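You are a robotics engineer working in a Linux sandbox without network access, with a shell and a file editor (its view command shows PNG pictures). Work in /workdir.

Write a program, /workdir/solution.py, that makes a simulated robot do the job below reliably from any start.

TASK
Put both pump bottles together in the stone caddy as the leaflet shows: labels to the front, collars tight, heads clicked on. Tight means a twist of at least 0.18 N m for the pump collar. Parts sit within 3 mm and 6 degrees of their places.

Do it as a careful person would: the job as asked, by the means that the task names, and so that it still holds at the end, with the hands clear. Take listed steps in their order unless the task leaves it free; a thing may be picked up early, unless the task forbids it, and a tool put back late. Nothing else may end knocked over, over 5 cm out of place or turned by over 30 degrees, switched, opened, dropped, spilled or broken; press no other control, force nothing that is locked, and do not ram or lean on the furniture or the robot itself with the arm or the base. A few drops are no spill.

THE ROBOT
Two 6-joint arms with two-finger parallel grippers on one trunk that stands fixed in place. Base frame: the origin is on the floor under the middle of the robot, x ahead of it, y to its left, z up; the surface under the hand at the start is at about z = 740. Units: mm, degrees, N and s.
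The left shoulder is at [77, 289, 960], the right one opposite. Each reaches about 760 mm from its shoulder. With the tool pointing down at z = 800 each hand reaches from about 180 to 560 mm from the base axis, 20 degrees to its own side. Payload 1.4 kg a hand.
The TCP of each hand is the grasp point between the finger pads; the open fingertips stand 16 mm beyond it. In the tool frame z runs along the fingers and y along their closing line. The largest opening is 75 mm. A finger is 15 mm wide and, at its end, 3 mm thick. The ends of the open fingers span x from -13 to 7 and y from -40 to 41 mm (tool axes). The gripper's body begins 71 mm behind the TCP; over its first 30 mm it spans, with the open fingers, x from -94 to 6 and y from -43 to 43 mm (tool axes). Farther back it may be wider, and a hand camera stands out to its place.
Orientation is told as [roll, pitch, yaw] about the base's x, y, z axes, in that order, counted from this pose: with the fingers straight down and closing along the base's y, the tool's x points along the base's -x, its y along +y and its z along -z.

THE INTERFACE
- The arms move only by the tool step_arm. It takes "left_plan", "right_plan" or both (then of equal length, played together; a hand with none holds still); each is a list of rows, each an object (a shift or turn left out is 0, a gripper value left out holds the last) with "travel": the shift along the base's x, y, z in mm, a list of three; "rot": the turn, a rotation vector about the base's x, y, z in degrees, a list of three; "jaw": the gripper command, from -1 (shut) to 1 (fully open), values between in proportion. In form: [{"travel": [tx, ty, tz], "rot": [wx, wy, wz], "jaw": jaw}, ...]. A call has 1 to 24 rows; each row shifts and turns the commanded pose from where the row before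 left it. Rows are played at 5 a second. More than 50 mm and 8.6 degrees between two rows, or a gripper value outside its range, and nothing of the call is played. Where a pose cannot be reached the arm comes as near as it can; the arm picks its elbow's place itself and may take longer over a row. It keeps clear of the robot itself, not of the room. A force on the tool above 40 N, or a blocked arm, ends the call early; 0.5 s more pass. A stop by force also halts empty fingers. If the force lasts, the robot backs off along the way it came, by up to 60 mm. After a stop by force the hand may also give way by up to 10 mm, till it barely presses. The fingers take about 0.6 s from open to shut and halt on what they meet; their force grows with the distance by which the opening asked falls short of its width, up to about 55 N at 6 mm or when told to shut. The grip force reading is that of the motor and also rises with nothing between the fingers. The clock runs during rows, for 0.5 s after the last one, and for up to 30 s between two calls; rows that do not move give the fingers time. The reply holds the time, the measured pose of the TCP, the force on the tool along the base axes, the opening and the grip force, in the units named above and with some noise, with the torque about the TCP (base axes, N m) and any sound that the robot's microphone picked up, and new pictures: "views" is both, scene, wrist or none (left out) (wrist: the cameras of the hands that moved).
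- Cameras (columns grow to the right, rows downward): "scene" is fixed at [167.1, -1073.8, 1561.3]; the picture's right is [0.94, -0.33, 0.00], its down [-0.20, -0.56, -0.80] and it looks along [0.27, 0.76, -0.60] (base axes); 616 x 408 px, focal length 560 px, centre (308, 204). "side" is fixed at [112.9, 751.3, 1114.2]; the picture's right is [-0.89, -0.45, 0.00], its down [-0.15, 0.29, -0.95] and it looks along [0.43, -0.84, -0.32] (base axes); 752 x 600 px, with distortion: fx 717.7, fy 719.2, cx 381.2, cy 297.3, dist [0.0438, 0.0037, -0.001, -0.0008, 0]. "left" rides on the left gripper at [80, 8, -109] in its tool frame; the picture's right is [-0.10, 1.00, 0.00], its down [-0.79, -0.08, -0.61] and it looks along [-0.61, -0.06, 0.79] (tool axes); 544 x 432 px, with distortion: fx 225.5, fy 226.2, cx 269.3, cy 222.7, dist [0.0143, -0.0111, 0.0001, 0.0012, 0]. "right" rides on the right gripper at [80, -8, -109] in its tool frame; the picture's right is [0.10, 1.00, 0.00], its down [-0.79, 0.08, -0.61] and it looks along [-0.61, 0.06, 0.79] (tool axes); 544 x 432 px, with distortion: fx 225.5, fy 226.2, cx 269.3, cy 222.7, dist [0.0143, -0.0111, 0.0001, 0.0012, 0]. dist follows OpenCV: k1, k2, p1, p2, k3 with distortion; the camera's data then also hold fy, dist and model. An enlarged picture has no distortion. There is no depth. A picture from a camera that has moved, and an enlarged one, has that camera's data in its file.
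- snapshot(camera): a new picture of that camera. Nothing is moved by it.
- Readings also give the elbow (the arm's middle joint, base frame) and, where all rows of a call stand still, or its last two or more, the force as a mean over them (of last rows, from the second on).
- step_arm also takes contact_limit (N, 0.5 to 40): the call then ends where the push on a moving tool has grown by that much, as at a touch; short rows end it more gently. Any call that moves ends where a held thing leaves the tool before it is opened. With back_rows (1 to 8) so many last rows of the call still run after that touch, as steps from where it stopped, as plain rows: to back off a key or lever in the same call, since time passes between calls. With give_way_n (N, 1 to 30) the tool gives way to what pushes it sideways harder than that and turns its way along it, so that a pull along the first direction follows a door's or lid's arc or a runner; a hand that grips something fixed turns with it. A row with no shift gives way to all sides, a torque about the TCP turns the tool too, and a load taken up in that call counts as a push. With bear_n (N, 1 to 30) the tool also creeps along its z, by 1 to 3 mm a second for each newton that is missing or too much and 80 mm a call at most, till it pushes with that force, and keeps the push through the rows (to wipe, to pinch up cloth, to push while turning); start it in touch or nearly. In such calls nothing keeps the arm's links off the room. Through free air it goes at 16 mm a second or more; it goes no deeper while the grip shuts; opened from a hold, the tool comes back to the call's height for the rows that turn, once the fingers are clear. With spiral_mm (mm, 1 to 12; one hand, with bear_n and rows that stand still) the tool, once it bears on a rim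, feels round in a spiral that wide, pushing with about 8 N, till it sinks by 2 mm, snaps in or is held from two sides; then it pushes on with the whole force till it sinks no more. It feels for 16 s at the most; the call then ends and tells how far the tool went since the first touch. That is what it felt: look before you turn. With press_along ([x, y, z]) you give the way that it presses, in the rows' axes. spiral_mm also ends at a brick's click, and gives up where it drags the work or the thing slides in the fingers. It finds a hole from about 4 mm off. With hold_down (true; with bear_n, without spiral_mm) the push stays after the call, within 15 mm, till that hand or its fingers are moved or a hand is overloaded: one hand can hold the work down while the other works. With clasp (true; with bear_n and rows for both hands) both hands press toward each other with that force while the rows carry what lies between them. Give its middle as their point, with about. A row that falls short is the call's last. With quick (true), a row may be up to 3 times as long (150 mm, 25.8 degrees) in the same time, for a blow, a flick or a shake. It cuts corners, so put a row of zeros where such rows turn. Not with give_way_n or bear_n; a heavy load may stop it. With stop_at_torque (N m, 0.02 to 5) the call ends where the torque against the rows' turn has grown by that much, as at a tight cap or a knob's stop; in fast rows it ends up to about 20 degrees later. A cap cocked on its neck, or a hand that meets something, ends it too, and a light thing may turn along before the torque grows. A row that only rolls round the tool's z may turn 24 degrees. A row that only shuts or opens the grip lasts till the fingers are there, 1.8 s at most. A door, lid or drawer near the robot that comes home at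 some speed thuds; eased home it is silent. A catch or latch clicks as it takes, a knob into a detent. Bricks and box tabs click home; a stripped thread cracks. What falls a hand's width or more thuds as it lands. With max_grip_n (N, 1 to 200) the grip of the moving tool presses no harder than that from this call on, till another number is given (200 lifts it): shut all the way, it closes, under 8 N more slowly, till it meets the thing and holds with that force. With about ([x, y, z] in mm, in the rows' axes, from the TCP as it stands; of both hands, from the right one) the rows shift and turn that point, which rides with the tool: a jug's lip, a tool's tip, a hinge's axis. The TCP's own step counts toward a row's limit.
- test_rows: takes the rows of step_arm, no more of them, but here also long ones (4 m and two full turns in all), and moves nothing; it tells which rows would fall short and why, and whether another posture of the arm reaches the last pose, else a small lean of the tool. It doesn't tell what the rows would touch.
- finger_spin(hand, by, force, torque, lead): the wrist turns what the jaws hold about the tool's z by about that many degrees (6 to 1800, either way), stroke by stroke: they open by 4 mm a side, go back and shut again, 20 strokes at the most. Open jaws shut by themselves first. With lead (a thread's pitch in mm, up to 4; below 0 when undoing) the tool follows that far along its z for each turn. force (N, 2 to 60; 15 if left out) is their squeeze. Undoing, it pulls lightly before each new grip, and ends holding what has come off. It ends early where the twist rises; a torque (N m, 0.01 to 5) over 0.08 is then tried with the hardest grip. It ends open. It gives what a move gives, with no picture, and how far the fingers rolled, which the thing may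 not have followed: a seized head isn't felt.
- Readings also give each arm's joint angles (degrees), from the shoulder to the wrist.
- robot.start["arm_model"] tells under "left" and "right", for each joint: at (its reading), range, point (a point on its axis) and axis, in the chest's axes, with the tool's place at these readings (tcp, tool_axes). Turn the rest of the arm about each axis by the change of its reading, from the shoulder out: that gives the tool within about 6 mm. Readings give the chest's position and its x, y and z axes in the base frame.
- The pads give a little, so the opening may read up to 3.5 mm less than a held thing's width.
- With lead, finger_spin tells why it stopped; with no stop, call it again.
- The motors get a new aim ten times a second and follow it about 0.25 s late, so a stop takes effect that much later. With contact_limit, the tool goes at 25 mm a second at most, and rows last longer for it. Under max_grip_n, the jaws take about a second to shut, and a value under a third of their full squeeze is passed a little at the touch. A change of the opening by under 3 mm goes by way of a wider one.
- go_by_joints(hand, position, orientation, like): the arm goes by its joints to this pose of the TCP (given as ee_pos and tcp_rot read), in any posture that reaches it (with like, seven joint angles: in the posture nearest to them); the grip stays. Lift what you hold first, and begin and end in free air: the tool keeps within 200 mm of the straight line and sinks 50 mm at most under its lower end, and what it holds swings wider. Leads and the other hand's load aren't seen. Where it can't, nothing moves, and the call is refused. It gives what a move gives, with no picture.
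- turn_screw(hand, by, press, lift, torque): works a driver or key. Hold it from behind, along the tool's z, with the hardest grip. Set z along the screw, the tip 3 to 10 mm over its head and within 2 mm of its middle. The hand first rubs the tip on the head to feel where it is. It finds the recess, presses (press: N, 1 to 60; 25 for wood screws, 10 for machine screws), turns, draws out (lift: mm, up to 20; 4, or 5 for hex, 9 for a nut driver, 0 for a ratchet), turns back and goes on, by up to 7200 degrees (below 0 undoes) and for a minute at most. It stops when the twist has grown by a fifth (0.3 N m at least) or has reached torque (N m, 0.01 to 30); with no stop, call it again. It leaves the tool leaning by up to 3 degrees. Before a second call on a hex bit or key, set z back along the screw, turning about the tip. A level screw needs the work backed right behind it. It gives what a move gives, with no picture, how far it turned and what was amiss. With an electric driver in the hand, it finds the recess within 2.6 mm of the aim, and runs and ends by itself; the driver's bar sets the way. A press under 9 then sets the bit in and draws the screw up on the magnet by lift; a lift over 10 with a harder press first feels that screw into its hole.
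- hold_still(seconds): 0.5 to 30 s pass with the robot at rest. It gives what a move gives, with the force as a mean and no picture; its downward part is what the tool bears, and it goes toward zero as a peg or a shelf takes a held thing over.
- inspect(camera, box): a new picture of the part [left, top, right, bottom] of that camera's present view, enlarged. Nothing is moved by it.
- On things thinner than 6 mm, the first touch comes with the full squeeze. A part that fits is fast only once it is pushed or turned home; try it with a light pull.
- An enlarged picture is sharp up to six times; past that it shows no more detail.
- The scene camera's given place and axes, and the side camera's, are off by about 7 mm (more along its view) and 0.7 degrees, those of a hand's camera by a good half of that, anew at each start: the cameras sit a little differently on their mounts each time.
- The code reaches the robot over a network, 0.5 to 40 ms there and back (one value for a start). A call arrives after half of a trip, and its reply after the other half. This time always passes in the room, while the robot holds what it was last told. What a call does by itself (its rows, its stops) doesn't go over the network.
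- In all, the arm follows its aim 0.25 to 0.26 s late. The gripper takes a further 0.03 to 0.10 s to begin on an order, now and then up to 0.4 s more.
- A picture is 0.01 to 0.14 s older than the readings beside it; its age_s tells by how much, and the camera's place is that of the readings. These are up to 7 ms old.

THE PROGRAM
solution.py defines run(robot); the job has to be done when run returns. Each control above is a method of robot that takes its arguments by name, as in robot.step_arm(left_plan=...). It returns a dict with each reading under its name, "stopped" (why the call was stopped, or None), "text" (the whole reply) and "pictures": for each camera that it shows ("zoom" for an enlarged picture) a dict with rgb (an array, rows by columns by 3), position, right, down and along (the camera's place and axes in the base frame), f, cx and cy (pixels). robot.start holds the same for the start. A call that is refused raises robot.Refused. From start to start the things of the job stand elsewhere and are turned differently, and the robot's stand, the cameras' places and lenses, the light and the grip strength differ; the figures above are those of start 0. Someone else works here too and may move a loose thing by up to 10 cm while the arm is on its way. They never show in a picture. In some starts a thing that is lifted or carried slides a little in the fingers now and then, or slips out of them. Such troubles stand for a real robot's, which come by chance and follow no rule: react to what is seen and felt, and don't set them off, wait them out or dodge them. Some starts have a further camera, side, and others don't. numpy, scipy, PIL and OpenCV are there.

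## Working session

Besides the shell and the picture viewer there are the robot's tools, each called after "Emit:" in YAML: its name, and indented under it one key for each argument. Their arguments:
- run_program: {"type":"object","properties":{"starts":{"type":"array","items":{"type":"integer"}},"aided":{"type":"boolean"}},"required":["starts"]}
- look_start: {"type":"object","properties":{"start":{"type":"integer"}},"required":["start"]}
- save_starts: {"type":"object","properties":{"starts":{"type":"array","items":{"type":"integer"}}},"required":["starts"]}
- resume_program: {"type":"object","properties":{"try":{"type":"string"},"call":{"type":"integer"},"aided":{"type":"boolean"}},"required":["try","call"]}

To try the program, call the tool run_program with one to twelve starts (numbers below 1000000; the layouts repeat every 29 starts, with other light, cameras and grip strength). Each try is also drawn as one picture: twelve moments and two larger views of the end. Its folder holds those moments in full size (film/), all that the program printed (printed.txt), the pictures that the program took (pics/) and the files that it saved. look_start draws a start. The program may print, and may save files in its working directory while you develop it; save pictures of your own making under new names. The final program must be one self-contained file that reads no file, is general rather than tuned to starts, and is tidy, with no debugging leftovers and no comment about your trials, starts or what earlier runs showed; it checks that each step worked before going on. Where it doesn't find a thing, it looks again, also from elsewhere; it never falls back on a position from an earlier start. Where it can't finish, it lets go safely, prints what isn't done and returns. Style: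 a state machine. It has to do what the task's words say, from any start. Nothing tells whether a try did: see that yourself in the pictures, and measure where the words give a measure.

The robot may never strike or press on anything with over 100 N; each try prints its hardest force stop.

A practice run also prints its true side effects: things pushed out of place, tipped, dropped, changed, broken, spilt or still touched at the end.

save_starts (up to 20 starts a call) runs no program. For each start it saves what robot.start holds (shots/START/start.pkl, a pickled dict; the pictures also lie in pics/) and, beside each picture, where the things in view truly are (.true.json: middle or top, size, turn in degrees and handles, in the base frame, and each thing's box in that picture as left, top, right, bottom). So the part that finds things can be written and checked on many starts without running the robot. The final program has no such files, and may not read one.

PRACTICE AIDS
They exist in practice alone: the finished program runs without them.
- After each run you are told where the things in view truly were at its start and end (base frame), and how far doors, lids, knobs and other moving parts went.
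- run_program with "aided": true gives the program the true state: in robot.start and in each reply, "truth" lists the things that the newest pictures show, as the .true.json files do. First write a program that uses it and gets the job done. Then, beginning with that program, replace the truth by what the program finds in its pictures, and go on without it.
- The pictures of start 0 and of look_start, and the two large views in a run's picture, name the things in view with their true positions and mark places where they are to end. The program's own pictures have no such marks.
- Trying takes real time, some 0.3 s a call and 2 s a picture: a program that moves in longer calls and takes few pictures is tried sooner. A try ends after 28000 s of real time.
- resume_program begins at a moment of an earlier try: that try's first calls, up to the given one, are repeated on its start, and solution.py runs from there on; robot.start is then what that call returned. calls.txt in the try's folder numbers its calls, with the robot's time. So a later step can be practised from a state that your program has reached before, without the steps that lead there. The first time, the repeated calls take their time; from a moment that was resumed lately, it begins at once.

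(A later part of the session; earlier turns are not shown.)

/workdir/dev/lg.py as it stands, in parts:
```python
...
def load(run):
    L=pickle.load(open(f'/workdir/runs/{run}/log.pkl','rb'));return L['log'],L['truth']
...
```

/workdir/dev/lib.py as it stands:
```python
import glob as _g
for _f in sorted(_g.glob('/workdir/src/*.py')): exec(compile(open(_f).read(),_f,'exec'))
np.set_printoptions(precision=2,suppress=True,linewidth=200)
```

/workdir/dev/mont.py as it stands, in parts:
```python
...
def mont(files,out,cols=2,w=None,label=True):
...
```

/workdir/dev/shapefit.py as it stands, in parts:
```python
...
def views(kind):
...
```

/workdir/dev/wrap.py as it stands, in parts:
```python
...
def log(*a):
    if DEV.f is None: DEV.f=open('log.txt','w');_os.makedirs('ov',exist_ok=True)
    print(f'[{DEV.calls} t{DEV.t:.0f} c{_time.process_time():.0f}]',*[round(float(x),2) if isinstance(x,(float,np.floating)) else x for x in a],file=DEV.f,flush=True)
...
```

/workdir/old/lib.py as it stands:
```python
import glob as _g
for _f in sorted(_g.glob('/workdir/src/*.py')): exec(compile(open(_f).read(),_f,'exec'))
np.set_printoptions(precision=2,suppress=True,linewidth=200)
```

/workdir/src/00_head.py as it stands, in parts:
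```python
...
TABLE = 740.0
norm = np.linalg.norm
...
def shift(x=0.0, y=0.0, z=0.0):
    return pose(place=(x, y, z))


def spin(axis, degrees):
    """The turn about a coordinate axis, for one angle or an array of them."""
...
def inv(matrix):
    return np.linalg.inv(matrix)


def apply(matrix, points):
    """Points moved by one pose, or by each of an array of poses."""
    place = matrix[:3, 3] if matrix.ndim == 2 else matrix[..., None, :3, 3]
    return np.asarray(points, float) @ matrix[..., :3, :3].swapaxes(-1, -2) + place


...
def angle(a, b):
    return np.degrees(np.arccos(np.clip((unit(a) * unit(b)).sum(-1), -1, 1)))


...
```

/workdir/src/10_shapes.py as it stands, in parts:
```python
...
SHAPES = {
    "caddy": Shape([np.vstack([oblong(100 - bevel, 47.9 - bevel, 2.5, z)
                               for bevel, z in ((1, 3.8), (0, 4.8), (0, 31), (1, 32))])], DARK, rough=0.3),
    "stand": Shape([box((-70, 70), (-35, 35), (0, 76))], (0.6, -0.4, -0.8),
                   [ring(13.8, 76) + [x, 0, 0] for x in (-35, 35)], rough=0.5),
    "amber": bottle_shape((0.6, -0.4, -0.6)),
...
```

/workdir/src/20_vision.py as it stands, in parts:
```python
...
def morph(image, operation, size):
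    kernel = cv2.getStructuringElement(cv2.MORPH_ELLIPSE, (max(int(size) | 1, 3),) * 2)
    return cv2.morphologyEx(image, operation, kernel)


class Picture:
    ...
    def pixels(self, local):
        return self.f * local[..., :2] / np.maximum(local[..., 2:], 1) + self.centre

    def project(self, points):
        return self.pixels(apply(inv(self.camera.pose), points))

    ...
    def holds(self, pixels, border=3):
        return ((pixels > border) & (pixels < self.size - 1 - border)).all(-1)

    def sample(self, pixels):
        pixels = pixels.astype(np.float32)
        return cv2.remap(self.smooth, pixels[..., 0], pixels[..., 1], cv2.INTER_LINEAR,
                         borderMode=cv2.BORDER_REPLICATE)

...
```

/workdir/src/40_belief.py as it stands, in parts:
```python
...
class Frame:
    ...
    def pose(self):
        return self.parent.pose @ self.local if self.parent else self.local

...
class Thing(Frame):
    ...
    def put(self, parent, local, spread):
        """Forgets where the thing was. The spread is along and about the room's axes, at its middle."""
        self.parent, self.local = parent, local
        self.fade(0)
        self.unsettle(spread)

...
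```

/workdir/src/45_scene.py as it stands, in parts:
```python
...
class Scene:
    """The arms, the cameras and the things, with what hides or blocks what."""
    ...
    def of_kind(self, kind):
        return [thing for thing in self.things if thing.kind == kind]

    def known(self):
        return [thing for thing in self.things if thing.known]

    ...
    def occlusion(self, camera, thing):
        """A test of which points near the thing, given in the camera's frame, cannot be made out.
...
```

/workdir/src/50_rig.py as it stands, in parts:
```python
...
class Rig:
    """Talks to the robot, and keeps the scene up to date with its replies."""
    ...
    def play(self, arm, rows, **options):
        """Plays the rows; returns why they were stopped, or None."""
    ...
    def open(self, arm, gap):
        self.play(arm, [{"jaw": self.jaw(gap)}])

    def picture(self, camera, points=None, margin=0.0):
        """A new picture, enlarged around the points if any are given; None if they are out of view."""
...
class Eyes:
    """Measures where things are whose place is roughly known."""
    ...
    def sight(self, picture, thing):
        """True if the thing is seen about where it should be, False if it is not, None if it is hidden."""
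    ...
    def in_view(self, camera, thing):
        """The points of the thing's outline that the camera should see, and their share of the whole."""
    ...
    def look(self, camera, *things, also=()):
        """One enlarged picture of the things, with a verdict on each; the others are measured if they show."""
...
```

Emit:
run_program:
  starts: [30,31,33,35,36,37,40,41,42,44,45,47]
  aided: true

```text
start 30: the program ran to its end; ended at 62 s after 124 calls; force stops 0; side effects: none; picture: runs/021_start30/film.png
truly, at the start (base frame, mm): stone caddy middle [570.0, -202.0, 756.0], turned -25.0 degrees; hand wash bottle middle [532.0, 22.0, 794.0], turned -113.0 degrees; pump barrel middle [714.0, -546.0, 752.0], turned 27.0 degrees; pump spring middle [499.0, -538.0, 753.0], turned 172.0 degrees; pump piston middle [401.0, -444.0, 764.0], turned -16.0 degrees; dish soap bottle middle [558.0, 150.0, 794.0], turned -90.0 degrees; pump barrel middle [394.0, -223.0, 752.0], turned -24.0 degrees; pump spring middle [397.0, -572.0, 753.0], turned -63.0 degrees; pump piston middle [567.0, -642.0, 764.0], turned 4.0 degrees; pump collar middle [416.0, -25.0, 755.0], turned -73.0 degrees; pump head middle [453.0, 141.0, 752.0], turned -102.0 degrees; pump collar middle [454.0, 73.0, 755.0], turned -74.0 degrees; pump head middle [562.0, 219.0, 752.0], turned -74.0 degrees; pump stand middle [622.0, -415.0, 778.0], turned -90.0 degrees
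truly, at the end (base frame, mm): stone caddy middle [570.0, -202.0, 756.0], turned -25.0 degrees; hand wash bottle middle [532.0, 22.0, 794.0], turned -113.0 degrees; pump barrel middle [714.0, -546.0, 752.0], turned 27.0 degrees; pump spring middle [499.0, -538.0, 753.0], turned 172.0 degrees; pump piston middle [401.0, -444.0, 764.0], turned -16.0 degrees; dish soap bottle middle [558.0, 150.0, 794.0], turned -90.0 degrees; pump barrel middle [394.0, -223.0, 752.0], turned -24.0 degrees; pump spring middle [397.0, -572.0, 753.0], turned -63.0 degrees; pump piston middle [567.0, -642.0, 764.0], turned 4.0 degrees; pump collar middle [416.0, -25.0, 755.0], turned -73.0 degrees; pump head middle [453.0, 141.0, 752.0], turned -102.0 degrees; pump collar middle [454.0, 73.0, 755.0], turned -74.0 degrees; pump head middle [562.0, 219.0, 752.0], turned -74.0 degrees

start 31: the program ran to its end; ended at 67 s after 128 calls; force stops 0; side effects: none; picture: runs/021_start31/film.png
truly, at the start (base frame, mm): stone caddy middle [521.0, -40.0, 756.0], turned -95.0 degrees; hand wash bottle middle [498.0, 114.0, 794.0], turned -58.0 degrees; pump barrel middle [509.0, -424.0, 752.0], turned 115.0 degrees; pump spring middle [317.0, -153.0, 753.0], turned -68.0 degrees; pump piston middle [499.0, -198.0, 764.0], turned -121.0 degrees; dish soap bottle middle [645.0, 193.0, 794.0], turned -63.0 degrees; pump barrel middle [394.0, -159.0, 751.0], turned -14.0 degrees; pump spring middle [617.0, 3.0, 753.0], turned 69.0 degrees; pump piston middle [671.0, -201.0, 764.0], turned -8.0 degrees; pump collar middle [321.0, 49.0, 755.0], turned -84.0 degrees; pump head middle [410.0, 271.0, 752.0], turned 163.0 degrees; pump collar middle [349.0, 183.0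, 755.0], turned -100.0 degrees; pump head middle [537.0, 350.0, 752.0], turned -55.0 degrees; pump stand middle [572.0, -265.0, 778.0], turned -90.0 degrees
truly, at the end (base frame, mm): stone caddy middle [521.0, -40.0, 756.0], turned -95.0 degrees; hand wash bottle middle [498.0, 114.0, 794.0], turned -58.0 degrees; pump barrel middle [509.0, -424.0, 752.0], turned 115.0 degrees; pump spring middle [317.0, -153.0, 753.0], turned -68.0 degrees; pump piston middle [499.0, -198.0, 764.0], turned -121.0 degrees; dish soap bottle middle [645.0, 193.0, 794.0], turned -63.0 degrees; pump barrel middle [394.0, -159.0, 751.0], turned -14.0 degrees; pump spring middle [617.0, 3.0, 753.0], turned 69.0 degrees; pump piston middle [671.0, -201.0, 764.0], turned -8.0 degrees; pump collar middle [321.0, 49.0, 755.0], turned -84.0 degrees; pump head middle [410.0, 271.0, 752.0], turned 163.0 degrees; pump collar middle [349.0, 183.0, 755.0], turned -100.0 degrees; pump head middle [537.0, 350.0, 752.0], turned -55.0 degrees; pump stand middle [572.0, -265.0, 778.0], turned -90.0 degrees

start 33: the program ran to its end; ended at 64 s after 130 calls; force stops 0; side effects: none; picture: runs/021_start33/film.png
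truly, at the start (base frame, mm): stone caddy middle [581.0, 34.0, 756.0], turned 9.0 degrees; hand wash bottle middle [604.0, 161.0, 794.0], turned -51.0 degrees; pump barrel middle [346.0, -279.0, 753.0], turned -69.0 degrees; pump spring middle [446.0, -7.0, 753.0], turned 123.0 degrees; pump piston middle [569.0, -389.0, 764.0], turned -22.0 degrees; dish soap bottle middle [664.0, 295.0, 794.0], turned -113.0 degrees; pump barrel middle [574.0, -148.0, 752.0], turned -34.0 degrees; pump spring middle [398.0, 11.0, 753.0], turned 81.0 degrees; pump piston middle [414.0, -152.0, 764.0], turned -177.0 degrees; pump collar middle [488.0, 213.0, 755.0], turned 12.0 degrees; pump head middle [546.0, 296.0, 752.0], turned -126.0 degrees; pump collar middle [407.0, 152.0, 755.0], turned -14.0 degrees; pump head middle [425.0, 356.0, 752.0], turned -111.0 degrees; pump stand middle [622.0, -215.0, 778.0], turned -90.0 degrees
truly, at the end (base frame, mm): stone caddy middle [581.0, 34.0, 756.0], turned 9.0 degrees; hand wash bottle middle [604.0, 161.0, 794.0], turned -51.0 degrees; pump barrel middle [346.0, -279.0, 753.0], turned -69.0 degrees; pump spring middle [446.0, -7.0, 753.0], turned 123.0 degrees; pump piston middle [569.0, -389.0, 764.0], turned -22.0 degrees; dish soap bottle middle [664.0, 295.0, 794.0], turned -113.0 degrees; pump barrel middle [574.0, -148.0, 752.0], turned -34.0 degrees; pump spring middle [398.0, 11.0, 753.0], turned 81.0 degrees; pump piston middle [414.0, -152.0, 764.0], turned -177.0 degrees; pump collar middle [488.0, 213.0, 755.0], turned 12.0 degrees; pump head middle [546.0, 296.0, 752.0], turned -126.0 degrees; pump collar middle [407.0, 152.0, 755.0], turned -14.0 degrees; pump head middle [425.0, 356.0, 752.0], turned -111.0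 degrees

start 35: the program ran to its end; ended at 64 s after 132 calls; force stops 0; side effects: none; picture: runs/021_start35/film.png
truly, at the start (base frame, mm): stone caddy middle [490.0, -134.0, 756.0], turned -170.0 degrees; hand wash bottle middle [502.0, 54.0, 794.0], turned 103.0 degrees; pump barrel middle [791.0, -299.0, 752.0], turned 52.0 degrees; pump spring middle [519.0, -447.0, 753.0], turned -13.0 degrees; pump piston middle [414.0, -443.0, 764.0], turned -76.0 degrees; dish soap bottle middle [733.0, 151.0, 794.0], turned -107.0 degrees; pump barrel middle [417.0, -517.0, 751.0], turned 29.0 degrees; pump spring middle [404.0, 8.0, 753.0], turned 42.0 degrees; pump piston middle [655.0, -102.0, 764.0], turned 11.0 degrees; pump collar middle [431.0, 62.0, 755.0], turned 14.0 degrees; pump head middle [590.0, 248.0, 752.0], turned -66.0 degrees; pump collar middle [522.0, 160.0, 755.0], turned -95.0 degrees; pump head middle [385.0, 243.0, 752.0], turned -106.0 degrees; pump stand middle [622.0, -315.0, 778.0], turned -90.0 degrees
truly, at the end (base frame, mm): stone caddy middle [490.0, -134.0, 756.0], turned -170.0 degrees; hand wash bottle middle [502.0, 54.0, 794.0], turned 103.0 degrees; pump barrel middle [791.0, -299.0, 752.0], turned 52.0 degrees; pump spring middle [519.0, -447.0, 753.0], turned -13.0 degrees; pump piston middle [414.0, -443.0, 764.0], turned -76.0 degrees; dish soap bottle middle [733.0, 151.0, 794.0], turned -107.0 degrees; pump barrel middle [417.0, -517.0, 751.0], turned 29.0 degrees; pump spring middle [404.0, 8.0, 753.0], turned 42.0 degrees; pump piston middle [655.0, -102.0, 764.0], turned 11.0 degrees; pump collar middle [431.0, 62.0, 755.0], turned 14.0 degrees; pump head middle [590.0, 248.0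, 752.0], turned -66.0 degrees; pump collar middle [522.0, 160.0, 755.0], turned -95.0 degrees; pump head middle [385.0, 243.0, 752.0], turned -106.0 degrees; pump stand middle [622.0, -315.0, 778.0], turned -90.0 degrees

start 36: the program ran to its end; ended at 67 s after 132 calls; force stops 0; side effects: none; picture: runs/021_start36/film.png
truly, at the start (base frame, mm): stone caddy middle [509.0, -169.0, 756.0], turned 80.0 degrees; hand wash bottle middle [533.0, 81.0, 794.0], turned -89.0 degrees; pump barrel middle [711.0, -344.0, 752.0], turned -10.0 degrees; pump spring middle [354.0, -362.0, 753.0], turned -109.0 degrees; pump piston middle [512.0, -520.0, 764.0], turned -93.0 degrees; dish soap bottle middle [606.0, 48.0, 794.0], turned -103.0 degrees; pump barrel middle [576.0, -526.0, 752.0], turned -9.0 degrees; pump spring middle [479.0, -329.0, 753.0], turned 130.0 degrees; pump piston middle [723.0, -219.0, 764.0], turned -164.0 degrees; pump collar middle [472.0, -8.0, 755.0], turned -40.0 degrees; pump head middle [367.0, 167.0, 752.0], turned 11.0 degrees; pump collar middle [405.0, 32.0, 755.0], turned -89.0 degrees; pump head middle [536.0, 176.0, 752.0], turned -116.0 degrees; pump stand middle [622.0, -365.0, 778.0], turned -90.0 degrees
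truly, at the end (base frame, mm): stone caddy middle [509.0, -169.0, 756.0], turned 80.0 degrees; hand wash bottle middle [533.0, 81.0, 794.0], turned -89.0 degrees; pump barrel middle [711.0, -344.0, 752.0], turned -10.0 degrees; pump spring middle [354.0, -362.0, 753.0], turned -109.0 degrees; pump piston middle [512.0, -520.0, 764.0], turned -93.0 degrees; dish soap bottle middle [606.0, 48.0, 794.0], turned -103.0 degrees; pump barrel middle [576.0, -526.0, 752.0], turned -9.0 degrees; pump spring middle [479.0, -329.0, 753.0], turned 130.0 degrees; pump piston middle [723.0, -219.0, 764.0], turned -164.0 degrees; pump collar middle [472.0, -8.0, 755.0], turned -40.0 degrees; pump head middle [367.0, 167.0, 752.0], turned 11.0 degrees; pump collar middle [405.0, 32.0, 755.0], turned -89.0 degrees; pump head middle [536.0, 176.0, 752.0], turned -116.0 degrees

start 37: the program ran to its end; ended at 68 s after 131 calls; force stops 0; side effects: none; picture: runs/021_start37/film.png
truly, at the start (base frame, mm): stone caddy middle [466.0, -25.0, 756.0], turned 172.0 degrees; hand wash bottle middle [521.0, 123.0, 794.0], turned -59.0 degrees; pump barrel middle [443.0, -374.0, 751.0], turned 57.0 degrees; pump spring middle [451.0, -182.0, 753.0], turned 83.0 degrees; pump piston middle [575.0, -158.0, 764.0], turned 86.0 degrees; dish soap bottle middle [572.0, 242.0, 794.0], turned -110.0 degrees; pump barrel middle [335.0, -335.0, 751.0], turned 152.0 degrees; pump spring middle [507.0, -165.0, 753.0], turned -143.0 degrees; pump piston middle [317.0, -227.0, 764.0], turned -19.0 degrees; pump collar middle [333.0, 92.0, 755.0], turned -64.0 degrees; pump head middle [430.0, 216.0, 752.0], turned 120.0 degrees; pump collar middle [343.0, 170.0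, 755.0], turned -59.0 degrees; pump head middle [344.0, 331.0, 752.0], turned -123.0 degrees; pump stand middle [572.0, -265.0, 778.0], turned -90.0 degrees
truly, at the end (base frame, mm): stone caddy middle [466.0, -25.0, 756.0], turned 172.0 degrees; hand wash bottle middle [521.0, 123.0, 794.0], turned -59.0 degrees; pump barrel middle [443.0, -374.0, 751.0], turned 57.0 degrees; pump spring middle [451.0, -182.0, 753.0], turned 83.0 degrees; pump piston middle [575.0, -158.0, 764.0], turned 86.0 degrees; dish soap bottle middle [572.0, 242.0, 794.0], turned -110.0 degrees; pump barrel middle [335.0, -335.0, 751.0], turned 152.0 degrees; pump spring middle [507.0, -165.0, 753.0], turned -143.0 degrees; pump piston middle [317.0, -227.0, 764.0], turned -19.0 degrees; pump collar middle [333.0, 92.0, 755.0], turned -64.0 degrees; pump head middle [430.0, 216.0, 752.0], turned 120.0 degrees; pump collar middle [343.0, 170.0, 755.0], turned -59.0 degrees; pump head middle [344.0, 331.0, 752.0], turned -123.0 degrees; pump stand middle [572.0, -265.0, 778.0], turned -90.0 degrees

start 40: the program ran to its end; ended at 68 s after 137 calls; force stops 0; side effects: none; picture: runs/021_start40/film.png
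truly, at the start (base frame, mm): stone caddy middle [435.0, -167.0, 756.0], turned -74.0 degrees; hand wash bottle middle [414.0, 52.0, 794.0], turned -88.0 degrees; pump barrel middle [447.0, -15.0, 752.0], turned -76.0 degrees; pump spring middle [274.0, -335.0, 753.0], turned -95.0 degrees; pump piston middle [283.0, -285.0, 764.0], turned 162.0 degrees; dish soap bottle middle [472.0, 161.0, 794.0], turned -94.0 degrees; pump barrel middle [361.0, -412.0, 752.0], turned 124.0 degrees; pump spring middle [338.0, -482.0, 753.0], turned 106.0 degrees; pump piston middle [287.0, -444.0, 764.0], turned -166.0 degrees; pump collar middle [283.0, -95.0, 755.0], turned -77.0 degrees; pump head middle [459.0, 222.0, 752.0], turned -96.0 degrees; pump collar middle [339.0, 30.0, 755.0], turned 93.0 degrees; pump head middle [328.0, 150.0, 752.0], turned 172.0 degrees; pump stand middle [522.0, -365.0, 778.0], turned -90.0 degrees
truly, at the end (base frame, mm): stone caddy middle [435.0, -167.0, 756.0], turned -74.0 degrees; hand wash bottle middle [414.0, 52.0, 794.0], turned -88.0 degrees; pump barrel middle [447.0, -15.0, 752.0], turned -76.0 degrees; pump spring middle [274.0, -335.0, 753.0], turned -95.0 degrees; pump piston middle [283.0, -285.0, 764.0], turned 162.0 degrees; dish soap bottle middle [472.0, 161.0, 794.0], turned -94.0 degrees; pump barrel middle [361.0, -412.0, 752.0], turned 124.0 degrees; pump spring middle [338.0, -482.0, 753.0], turned 106.0 degrees; pump piston middle [287.0, -444.0, 764.0], turned -166.0 degrees; pump collar middle [283.0, -95.0, 755.0], turned -77.0 degrees; pump head middle [459.0, 222.0, 752.0], turned -96.0 degrees; pump collar middle [339.0, 30.0, 755.0], turned 93.0 degrees; pump head middle [328.0, 150.0, 752.0], turned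 172.0 degrees; pump stand middle [522.0, -365.0, 778.0], turned -90.0 degrees

start 41: the program ran to its end; ended at 62 s after 125 calls; force stops 0; side effects: none; picture: runs/021_start41/film.png
truly, at the start (base frame, mm): stone caddy middle [488.0, -163.0, 756.0], turned -89.0 degrees; hand wash bottle middle [627.0, -37.0, 794.0], turned -96.0 degrees; pump barrel middle [377.0, -396.0, 752.0], turned -176.0 degrees; pump spring middle [325.0, -591.0, 753.0], turned 92.0 degrees; pump piston middle [363.0, -237.0, 764.0], turned -159.0 degrees; dish soap bottle middle [649.0, 114.0, 794.0], turned -93.0 degrees; pump barrel middle [643.0, -251.0, 752.0], turned -85.0 degrees; pump spring middle [483.0, -303.0, 753.0], turned 56.0 degrees; pump piston middle [649.0, -308.0, 764.0], turned 20.0 degrees; pump collar middle [336.0, -65.0, 755.0], turned 40.0 degrees; pump head middle [451.0, 28.0, 752.0], turned -124.0 degrees; pump collar middle [336.0, 46.0, 755.0], turned -55.0 degrees; pump head middle [427.0, 198.0, 752.0], turned -117.0 degrees; pump stand middle [572.0, -415.0, 778.0], turned -90.0 degrees
truly, at the end (base frame, mm): stone caddy middle [488.0, -163.0, 756.0], turned -89.0 degrees; hand wash bottle middle [627.0, -37.0, 794.0], turned -96.0 degrees; pump barrel middle [377.0, -396.0, 752.0], turned -176.0 degrees; pump spring middle [325.0, -591.0, 753.0], turned 92.0 degrees; pump piston middle [363.0, -237.0, 764.0], turned -159.0 degrees; dish soap bottle middle [649.0, 114.0, 794.0], turned -93.0 degrees; pump barrel middle [643.0, -251.0, 752.0], turned -85.0 degrees; pump spring middle [483.0, -303.0, 753.0], turned 56.0 degrees; pump piston middle [649.0, -308.0, 764.0], turned 20.0 degrees; pump collar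 middle [336.0, -65.0, 755.0], turned 40.0 degrees; pump head middle [451.0, 28.0, 752.0], turned -124.0 degrees; pump collar middle [336.0, 46.0, 755.0], turned -55.0 degrees; pump head middle [427.0, 198.0, 752.0], turned -117.0 degrees; pump stand middle [572.0, -415.0, 778.0], turned -90.0 degrees

start 42: the program ran to its end; ended at 66 s after 136 calls; force stops 0; side effects: none; picture: runs/021_start42/film.png
truly, at the start (base frame, mm): stone caddy middle [388.0, 32.0, 756.0], turned 155.0 degrees; hand wash bottle middle [433.0, 211.0, 794.0], turned -94.0 degrees; pump barrel middle [526.0, 226.0, 752.0], turned 47.0 degrees; pump spring middle [443.0, -144.0, 753.0], turned -78.0 degrees; pump piston middle [424.0, -313.0, 764.0], turned -139.0 degrees; dish soap bottle middle [585.0, 320.0, 794.0], turned -135.0 degrees; pump barrel middle [380.0, -218.0, 752.0], turned -94.0 degrees; pump spring middle [459.0, -96.0, 753.0], turned -84.0 degrees; pump piston middle [316.0, -98.0, 764.0], turned -3.0 degrees; pump collar middle [344.0, 164.0, 755.0], turned -76.0 degrees; pump head middle [431.0, 295.0, 752.0], turned 32.0 degrees; pump collar middle [327.0, 270.0, 755.0], turned -62.0 degrees; pump head middle [383.0, 376.0, 752.0], turned -115.0 degrees; pump stand middle [522.0, -215.0, 778.0], turned -90.0 degrees
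truly, at the end (base frame, mm): stone caddy middle [388.0, 32.0, 756.0], turned 155.0 degrees; hand wash bottle middle [433.0, 211.0, 794.0], turned -94.0 degrees; pump barrel middle [526.0, 226.0, 752.0], turned 47.0 degrees; pump spring middle [443.0, -144.0, 753.0], turned -78.0 degrees; pump piston middle [424.0, -313.0, 764.0], turned -139.0 degrees; dish soap bottle middle [585.0, 320.0, 794.0], turned -135.0 degrees; pump barrel middle [380.0, -218.0, 752.0], turned -94.0 degrees; pump spring middle [459.0, -96.0, 753.0], turned -84.0 degrees; pump piston middle [316.0, -98.0, 764.0], turned -3.0 degrees; pump collar middle [344.0, 164.0, 755.0], turned -76.0 degrees; pump head middle [431.0, 295.0, 752.0], turned 32.0 degrees; pump collar middle [327.0, 270.0, 755.0], turned -62.0 degrees; pump head middle [383.0, 376.0, 752.0], turned -115.0 degrees; pump stand middle [522.0, -215.0, 778.0], turned -90.0 degrees

start 44: the program ran to its end; ended at 70 s after 139 calls; force stops 0; side effects: none; picture: runs/021_start44/film.png
truly, at the start (base frame, mm): stone caddy middle [574.0, -157.0, 756.0], turned -80.0 degrees; hand wash bottle middle [789.0, -66.0, 794.0], turned -81.0 degrees; pump barrel middle [770.0, -445.0, 752.0], turned 43.0 degrees; pump spring middle [411.0, -112.0, 753.0], turned -101.0 degrees; pump piston middle [764.0, -292.0, 764.0], turned 1.0 degrees; dish soap bottle middle [590.0, 62.0, 794.0], turned -86.0 degrees; pump barrel middle [481.0, -380.0, 752.0], turned 129.0 degrees; pump spring middle [461.0, -301.0, 753.0], turned -154.0 degrees; pump piston middle [450.0, -534.0, 764.0], turned -153.0 degrees; pump collar middle [455.0, -35.0, 755.0], turned -15.0 degrees; pump head middle [498.0, 114.0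, 752.0], turned -106.0 degrees; pump collar middle [498.0, 38.0, 755.0], turned -66.0 degrees; pump head middle [506.0, 203.0, 752.0], turned -105.0 degrees; pump stand middle [672.0, -415.0, 778.0], turned -90.0 degrees
truly, at the end (base frame, mm): stone caddy middle [574.0, -157.0, 756.0], turned -80.0 degrees; hand wash bottle middle [789.0, -66.0, 794.0], turned -81.0 degrees; pump barrel middle [770.0, -445.0, 752.0], turned 43.0 degrees; pump spring middle [411.0, -112.0, 753.0], turned -101.0 degrees; pump piston middle [764.0, -292.0, 764.0], turned 1.0 degrees; dish soap bottle middle [590.0, 62.0, 794.0], turned -86.0 degrees; pump barrel middle [481.0, -380.0, 752.0], turned 129.0 degrees; pump spring middle [461.0, -301.0, 753.0], turned -154.0 degrees; pump piston middle [450.0, -534.0, 764.0], turned -153.0 degrees; pump collar middle [455.0, -35.0, 755.0], turned -15.0 degrees; pump head middle [498.0, 114.0, 752.0], turned -106.0 degrees; pump collar middle [498.0, 38.0, 755.0], turned -66.0 degrees; pump head middle [506.0, 203.0, 752.0], turned -105.0 degrees

start 45: the program ran to its end; ended at 70 s after 136 calls; force stops 0; side effects: none; picture: runs/021_start45/film.png
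truly, at the start (base frame, mm): stone caddy middle [475.0, -58.0, 756.0], turned 171.0 degrees; hand wash bottle middle [533.0, 92.0, 794.0], turned -119.0 degrees; pump barrel middle [664.0, -385.0, 752.0], turned 168.0 degrees; pump spring middle [585.0, -190.0, 753.0], turned 56.0 degrees; pump piston middle [326.0, -370.0, 764.0], turned -49.0 degrees; dish soap bottle middle [511.0, 190.0, 794.0], turned -94.0 degrees; pump barrel middle [533.0, -470.0, 752.0], turned 104.0 degrees; pump spring middle [308.0, -170.0, 753.0], turned 170.0 degrees; pump piston middle [457.0, -416.0, 764.0], turned -117.0 degrees; pump collar middle [413.0, 59.0, 755.0], turned 20.0 degrees; pump head middle [527.0, 261.0, 752.0], turned -94.0 degrees; pump collar middle [324.0, 159.0, 755.0], turned -106.0 degrees; pump head middle [488.0, 350.0, 752.0], turned -60.0 degrees; pump stand middle [572.0, -315.0, 778.0], turned -90.0 degrees; leaflet middle [720.0, -18.0, 873.0], turned -91.0 degrees
truly, at the end (base frame, mm): stone caddy middle [475.0, -58.0, 756.0], turned 171.0 degrees; hand wash bottle middle [533.0, 92.0, 794.0], turned -119.0 degrees; pump barrel middle [664.0, -385.0, 752.0], turned 168.0 degrees; pump spring middle [585.0, -190.0, 753.0], turned 56.0 degrees; pump piston middle [326.0, -370.0, 764.0], turned -49.0 degrees; dish soap bottle middle [511.0, 190.0, 794.0], turned -94.0 degrees; pump barrel middle [533.0, -470.0, 752.0], turned 104.0 degrees; pump spring middle [308.0, -170.0, 753.0], turned 170.0 degrees; pump piston middle [457.0, -416.0, 764.0], turned -117.0 degrees; pump collar middle [413.0, 59.0, 755.0], turned 20.0 degrees; pump head middle [527.0, 261.0, 752.0], turned -94.0 degrees; pump collar middle [324.0, 159.0, 755.0], turned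 -106.0 degrees; pump head middle [488.0, 350.0, 752.0], turned -60.0 degrees; pump stand middle [572.0, -315.0, 778.0], turned -90.0 degrees

start 47: the program ran to its end; ended at 66 s after 131 calls; force stops 0; side effects: none; picture: runs/021_start47/film.png
truly, at the start (base frame, mm): stone caddy middle [600.0, -12.0, 756.0], turned -94.0 degrees; hand wash bottle middle [760.0, 59.0, 794.0], turned -57.0 degrees; pump barrel middle [544.0, -216.0, 752.0], turned 69.0 degrees; pump spring middle [471.0, -97.0, 753.0], turned 173.0 degrees; pump piston middle [710.0, -97.0, 764.0], turned -151.0 degrees; dish soap bottle middle [663.0, 255.0, 794.0], turned -114.0 degrees; pump barrel middle [554.0, -405.0, 752.0], turned 179.0 degrees; pump spring middle [757.0, -319.0, 753.0], turned 158.0 degrees; pump piston middle [416.0, -138.0, 764.0], turned -106.0 degrees; pump collar middle [436.0, -25.0, 755.0], turned -12.0 degrees; pump head middle [555.0, 262.0, 752.0], turned -110.0 degrees; pump collar middle [494.0, 179.0, 755.0], turned 24.0 degrees; pump head middle [445.0, 314.0, 752.0], turned -59.0 degrees
truly, at the end (base frame, mm): stone caddy middle [600.0, -12.0, 756.0], turned -94.0 degrees; hand wash bottle middle [760.0, 59.0, 794.0], turned -57.0 degrees; pump barrel middle [544.0, -216.0, 752.0], turned 69.0 degrees; pump spring middle [471.0, -97.0, 753.0], turned 173.0 degrees; pump piston middle [710.0, -97.0, 764.0], turned -151.0 degrees; dish soap bottle middle [663.0, 255.0, 794.0], turned -114.0 degrees; pump barrel middle [554.0, -405.0, 752.0], turned 179.0 degrees; pump spring middle [757.0, -319.0, 753.0], turned 158.0 degrees; pump piston middle [416.0, -138.0, 764.0], turned -106.0 degrees; pump collar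 middle [436.0, -25.0, 755.0], turned -12.0 degrees; pump head middle [555.0, 262.0, 752.0], turned -110.0 degrees; pump collar middle [494.0, 179.0, 755.0], turned 24.0 degrees; pump head middle [445.0, 314.0, 752.0], turned -59.0 degrees
```

```bash
cd /workdir && rm -rf runs/021_*/pics && cat > dev/fake.py <<'EOF'
"""Offline robot that serves the mosaics of runs/021_*"""
import pickle,cv2,numpy as np
STARTS=[30,31,33,35,36,37,40,41,42,44,45,47]
KIND={'stone caddy':'caddy','hand wash bottle':'amber','dish soap bottle':'green','pump barrel':'barrel','pump spring':'spring','pump piston':'piston','pump collar':'collar','pump head':'head','pump stand':'stand','leaflet':'leaflet'}
class Fake:
    def __init__(s,n):
        s.dir=f'/workdir/runs/021_start{n}/';d=pickle.load(open(s.dir+'views.pkl','rb'));s.start,s.views,s.truth=d['start'],d['views'],d['truth'];s.n=0
    def go(s,tag):
        s.name,s.wide,s.reply=s.views[tag];s.M=None;s.tag=tag;s.reply['stopped']=None
    def step_arm(s,**k): return s.reply
    def snapshot(s,camera): s.n+=1;return {'pictures':{camera:s.wide}}
    def inspect(s,camera,box):
        s.n+=1
        if s.M is None: s.M=cv2.imread(s.dir+s.tag+'.jpg')[...,::-1]
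        w=s.wide;H,W=w['rgb'].shape[:2];l,t,r,b=box;k=W/(r-l)
        im=cv2.resize(s.M[6*t:6*b,6*l:6*r],None,fx=k/6,fy=k/6,interpolation=cv2.INTER_AREA)
        return {'pictures':{'zoom':dict(w,rgb=im,f=w['f']*k,cx=(w['cx']-l)*k,cy=(w['cy']-t)*k,dist=None)}}
EOF
cat > tmp/t.py <<'EOF'
from dev.fake import *
from dev.mont import mont
print([(n,len(Fake(n).views)) for n in STARTS])
ims=[]
for n in (30,40,44):
    f=Fake(n);ims+=[v[1]['rgb'][...,::-1] for k,v in f.views.items() if '_' in k]
mont(ims,'tmp/a.png',4,420)
EOF
python tmp/t.py
```

```text
[(30, 6), (31, 6), (33, 6), (35, 6), (36, 6), (37, 6), (40, 6), (41, 6), (42, 6), (44, 6), (45, 6), (47, 6)]
```

View /workdir/tmp/a.png

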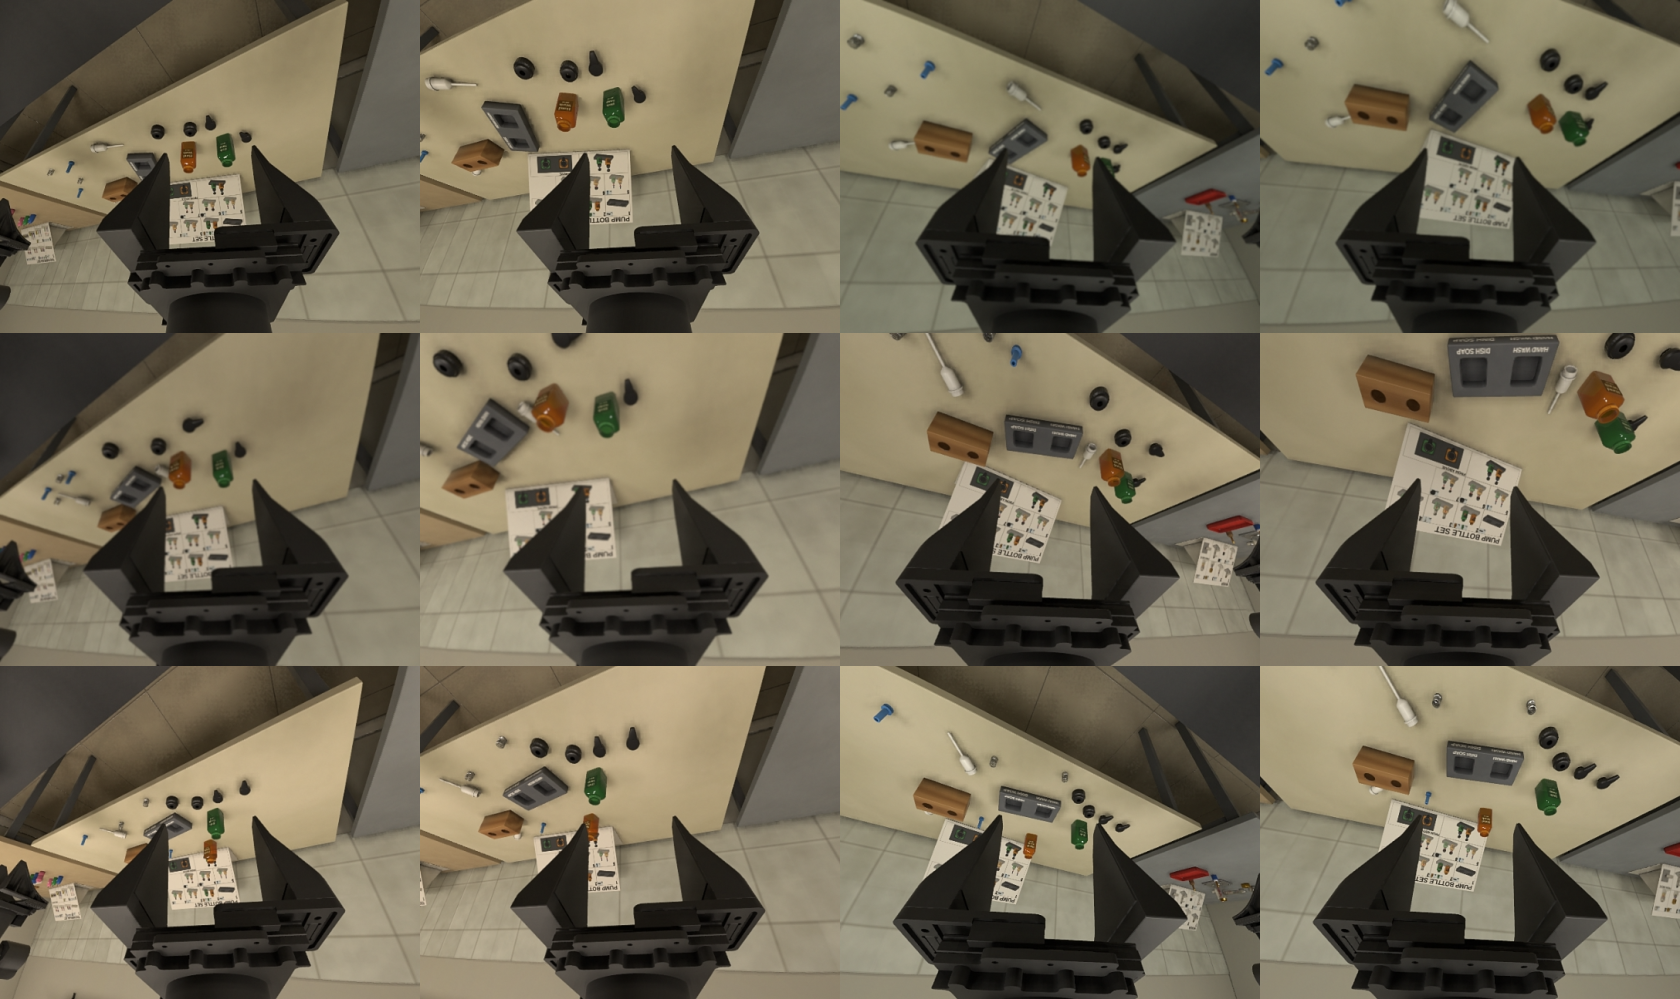

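```bash
cd /workdir && export OMP_NUM_THREADS=1 OPENBLAS_NUM_THREADS=1 && cat >> dev/lib.py <<'EOF'
def true_pose(k,t):
    T=shift(*t['centre'][:2],740)@spin(Z,t['yaw'])
    if k=='head': T=T@shift(y=10.5)
    if k=='barrel':
        T=spin(Z,t['yaw'])@spin(X,84);low=apply(T,SHAPES['barrel'].points)[:,2].min();m=apply(T,SHAPES['barrel'].middle)
        T=shift(t['centre'][0]-m[0],t['centre'][1]-m[1],TABLE-low)@T
    return T
EOF
cat > tmp/t.py <<'EOF'
from dev.lib import *
from dev.fake import *
from dev.mont import mont
import collections
S=collections.defaultdict(list);ims=[];crops=[]
def sil(p,th):
    m=np.zeros(p.rgb.shape[:2],np.uint8)
    for s in th.shape.solids: cv2.fillConvexPoly(m,cv2.convexHull(p.project(apply(th.pose,s.points)).round().astype(np.int32)),1)
    return m
for n in STARTS:
    f=Fake(n);sc=Scene(f.start);rig=Rig(f,sc);ey=Eyes(rig,sc)
    for t in f.truth:
        k=KIND[t['name']]
        if k=='leaflet' or any(x.known and norm(x.middle-t['centre'])<15 for x in sc.of_kind(k)): continue
        th=[x for x in sc.of_kind(k) if not x.known][0];th.put(None,true_pose(k,t),(1,1,.2,.2,.2,1));th.known=True
    for tag in f.views:
        f.go(tag);rig.play(sc.arms[0],[{}]);c=[c for c in sc.fixed_cameras+[a.camera for a in sc.arms] if c.name==f.name][0]
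        w=rig.picture(c);g=np.array([(x,y,740) for x in range(300,700,15) for y in range(-550,400,15)]);px=w.project(g);px=px[w.holds(px)]
        L=np.log(w.sample(px[None])[0]+12);ref=np.median(L[L[:,1]>np.percentile(L[:,1],35)],0)
        F=lambda L:np.stack([(L-ref).mean(-1),(L-ref)[...,0]-(L-ref)[...,1],(L-ref)[...,2]-(L-ref)[...,1]],-1)
        for th in sc.known():
            pts,share=ey.in_view(c,th)
            if share<.9: continue
            p=rig.picture(c,pts,25)
            if p is None or not ey.sight(p,th): continue
            m=sil(p,th);k=p.f/norm(th.middle-c.pose[:3,3]);C=F(np.log(p.smooth+12))
            a=C[morph(m,cv2.MORPH_ERODE,2*k)>0];b=C[(morph(m,cv2.MORPH_DILATE,min(20*k,50))>0)&(morph(m,cv2.MORPH_DILATE,5*k)==0)]
            if len(a)>30 and len(b)>30: S[th.kind].append(np.percentile(a,[15,50,85],0));S['table'].append(np.percentile(b,[15,50,85],0))
            if th.kind in('barrel','spring'): crops.append((th.kind,cv2.resize(p.rgb[...,::-1],(200,160),interpolation=cv2.INTER_AREA),cv2.resize(C,(200,160),interpolation=cv2.INTER_AREA)))
for k,v in S.items():
    v=np.array(v);print(f'{k:7}',len(v),*[f'{nm} {np.percentile(v[:,0,i],10):.2f} [{np.percentile(v[:,1,i],3):.2f} {np.median(v[:,1,i]):.2f} {np.percentile(v[:,1,i],97):.2f}] {np.percentile(v[:,2,i],90):.2f} |' for i,nm in enumerate(('lum','r','b'))])
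rng=np.random.default_rng(0)
for i in rng.choice(len(crops),24,replace=False):
    k,a,C=crops[i];ims+=[a,cv2.applyColorMap((C[...,2]*500+80).clip(0,255).astype(np.uint8),cv2.COLORMAP_TURBO)]
mont(ims,'tmp/a.png',8)
EOF
time python tmp/t.py
```

```text
caddy   61 lum -1.22 [-0.92 -0.59 -0.30] -0.31 | r -0.06 [-0.06 -0.05 -0.04] -0.02 | b 0.08 [0.14 0.16 0.18] 0.19 |
table   738 lum -0.56 [-0.25 -0.05 0.26] 0.23 | r -0.01 [-0.01 0.00 0.01] 0.02 | b -0.03 [-0.02 -0.00 0.02] 0.02 |
amber   55 lum -1.08 [-0.97 -0.88 -0.61] -0.51 | r 0.22 [0.34 0.40 0.53] 0.58 | b -0.89 [-0.74 -0.58 -0.46] -0.17 |
green   45 lum -1.23 [-1.14 -1.03 -0.79] -0.62 | r -0.63 [-0.56 -0.44 -0.38] -0.18 | b -0.49 [-0.42 -0.32 -0.25] -0.11 |
barrel  95 lum -0.57 [-0.22 0.08 0.31] 0.39 | r -0.04 [-0.03 -0.02 -0.02] 0.00 | b 0.02 [0.07 0.10 0.13] 0.14 |
spring  111 lum -0.90 [-0.63 -0.51 -0.07] 0.06 | r -0.04 [-0.02 -0.01 -0.01] 0.01 | b 0.01 [0.03 0.05 0.08] 0.13 |
piston  110 lum -0.98 [-0.78 -0.60 -0.29] -0.18 | r -0.50 [-0.45 -0.42 -0.37] -0.25 | b 0.34 [0.41 0.46 0.48] 0.52 |
collar  113 lum -1.63 [-1.45 -1.27 -0.97] -0.75 | r -0.05 [-0.04 -0.02 -0.01] 0.01 | b -0.02 [0.04 0.09 0.12] 0.16 |
head    108 lum -1.47 [-1.38 -1.21 -0.84] -0.78 | r -0.06 [-0.04 -0.03 -0.01] 0.01 | b -0.01 [0.06 0.12 0.14] 0.15 |
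stand   40 lum -1.03 [-0.74 -0.62 -0.38] -0.28 | r 0.18 [0.20 0.23 0.23] 0.27 | b -0.29 [-0.27 -0.25 -0.17] -0.15 |
real	0m41.024s
user	0m39.997s
sys	0m0.895s
```

View /workdir/tmp/a.png

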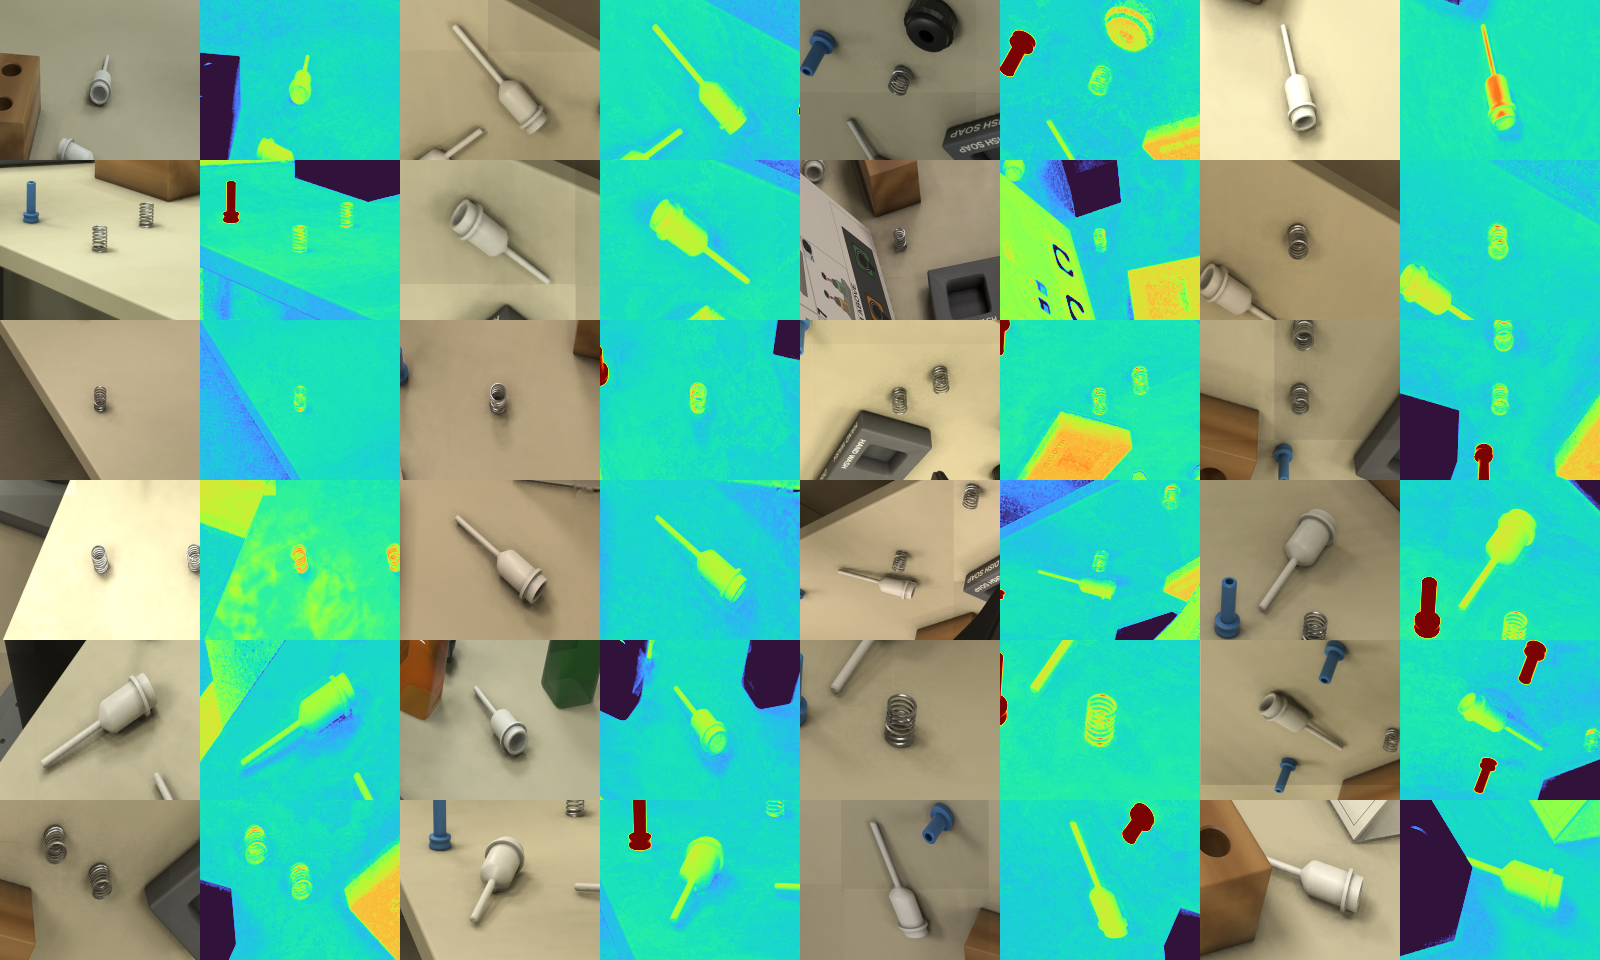

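```bash
cd /workdir && export OMP_NUM_THREADS=1 OPENBLAS_NUM_THREADS=1 && cat > tmp/t2.py <<'EOF'
from dev.lib import *
from dev.fake import *
import pickle
out=[]
for n in STARTS:
    f=Fake(n);sc=Scene(f.start);rig=Rig(f,sc);ey=Eyes(rig,sc)
    for t in f.truth:
        k=KIND[t['name']]
        if k=='leaflet' or any(x.known and norm(x.middle-t['centre'])<15 for x in sc.of_kind(k)): continue
        th=[x for x in sc.of_kind(k) if not x.known][0];th.put(None,true_pose(k,t),(1,1,.2,.2,.2,1));th.known=True
    for tag in f.views:
        f.go(tag);rig.play(sc.arms[0],[{}]);c=[c for c in sc.fixed_cameras+[a.camera for a in sc.arms] if c.name==f.name][0]
        for th in sc.known():
            if th.kind not in('caddy','amber','green'): continue
            pts,share=ey.in_view(c,th)
            if share<.3: continue
            ey.look(c,th);pts,share=ey.in_view(c,th);p=len(pts) and rig.picture(c,pts,8)
            if not p or not ey.sight(p,th): continue
            hid=sc.occlusion(c,th)
            for turn in ((0,180) if th.kind=='caddy' else (0,90,180,270)):
                T=inv(c.pose)@th.pose@spin(Z,turn)
                if th.kind=='caddy': a,b=np.meshgrid(np.arange(-95,95,.5),np.arange(-27,-47,-.5));P=np.stack([a,b,0*a+32],-1);nrm=T[:3,2]
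                else: a,b=np.meshgrid(np.arange(-25,25,.5),np.arange(85,0,-.5));P=np.stack([a,0*a-25,b],-1);nrm=-T[:3,1]
                L=apply(T,P);px=p.pixels(L);ang=angle(-L.mean((0,1)),nrm)
                if ang<80: out.append(dict(n=n,tag=tag,kind=th.kind,turn=turn,ang=ang,scale=p.f/norm(L.mean((0,1))),im=p.sample(px),vis=(p.holds(px)[::4,::4].ravel()&~hid(L[::4,::4].reshape(-1,3))).reshape(L[::4,::4].shape[:2])))
pickle.dump(out,open('tmp/faces.pkl','wb'))
EOF
python tmp/t2.py; cat > tmp/t.py <<'EOF'
import pickle,numpy as np,cv2
from dev.mont import mont
o=pickle.load(open('tmp/faces.pkl','rb'));rng=np.random.default_rng(0);ims=[]
for sel in (lambda x:x['turn']==0,lambda x:x['turn']==180,lambda x:x['turn'] in(90,270)):
    c=[x for x in o if x['kind']!='caddy' and sel(x) and x['vis'].mean()>.8];print(len(c))
    c=sorted([c[i] for i in rng.choice(len(c),min(32 if sel({'turn':180})==False else 16,len(c)),replace=False)],key=lambda x:x['ang'])
    for x in c:
        im=x['im'].clip(0,255).astype(np.uint8)[...,::-1].copy();cv2.putText(im,f"{x['ang']:.0f} {x['scale']:.1f}",(2,166),0,.4,(255,255,255));ims.append(im)
mont(ims,'tmp/a.png',16)
EOF
python tmp/t.py
```

```text
86
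8
93
```

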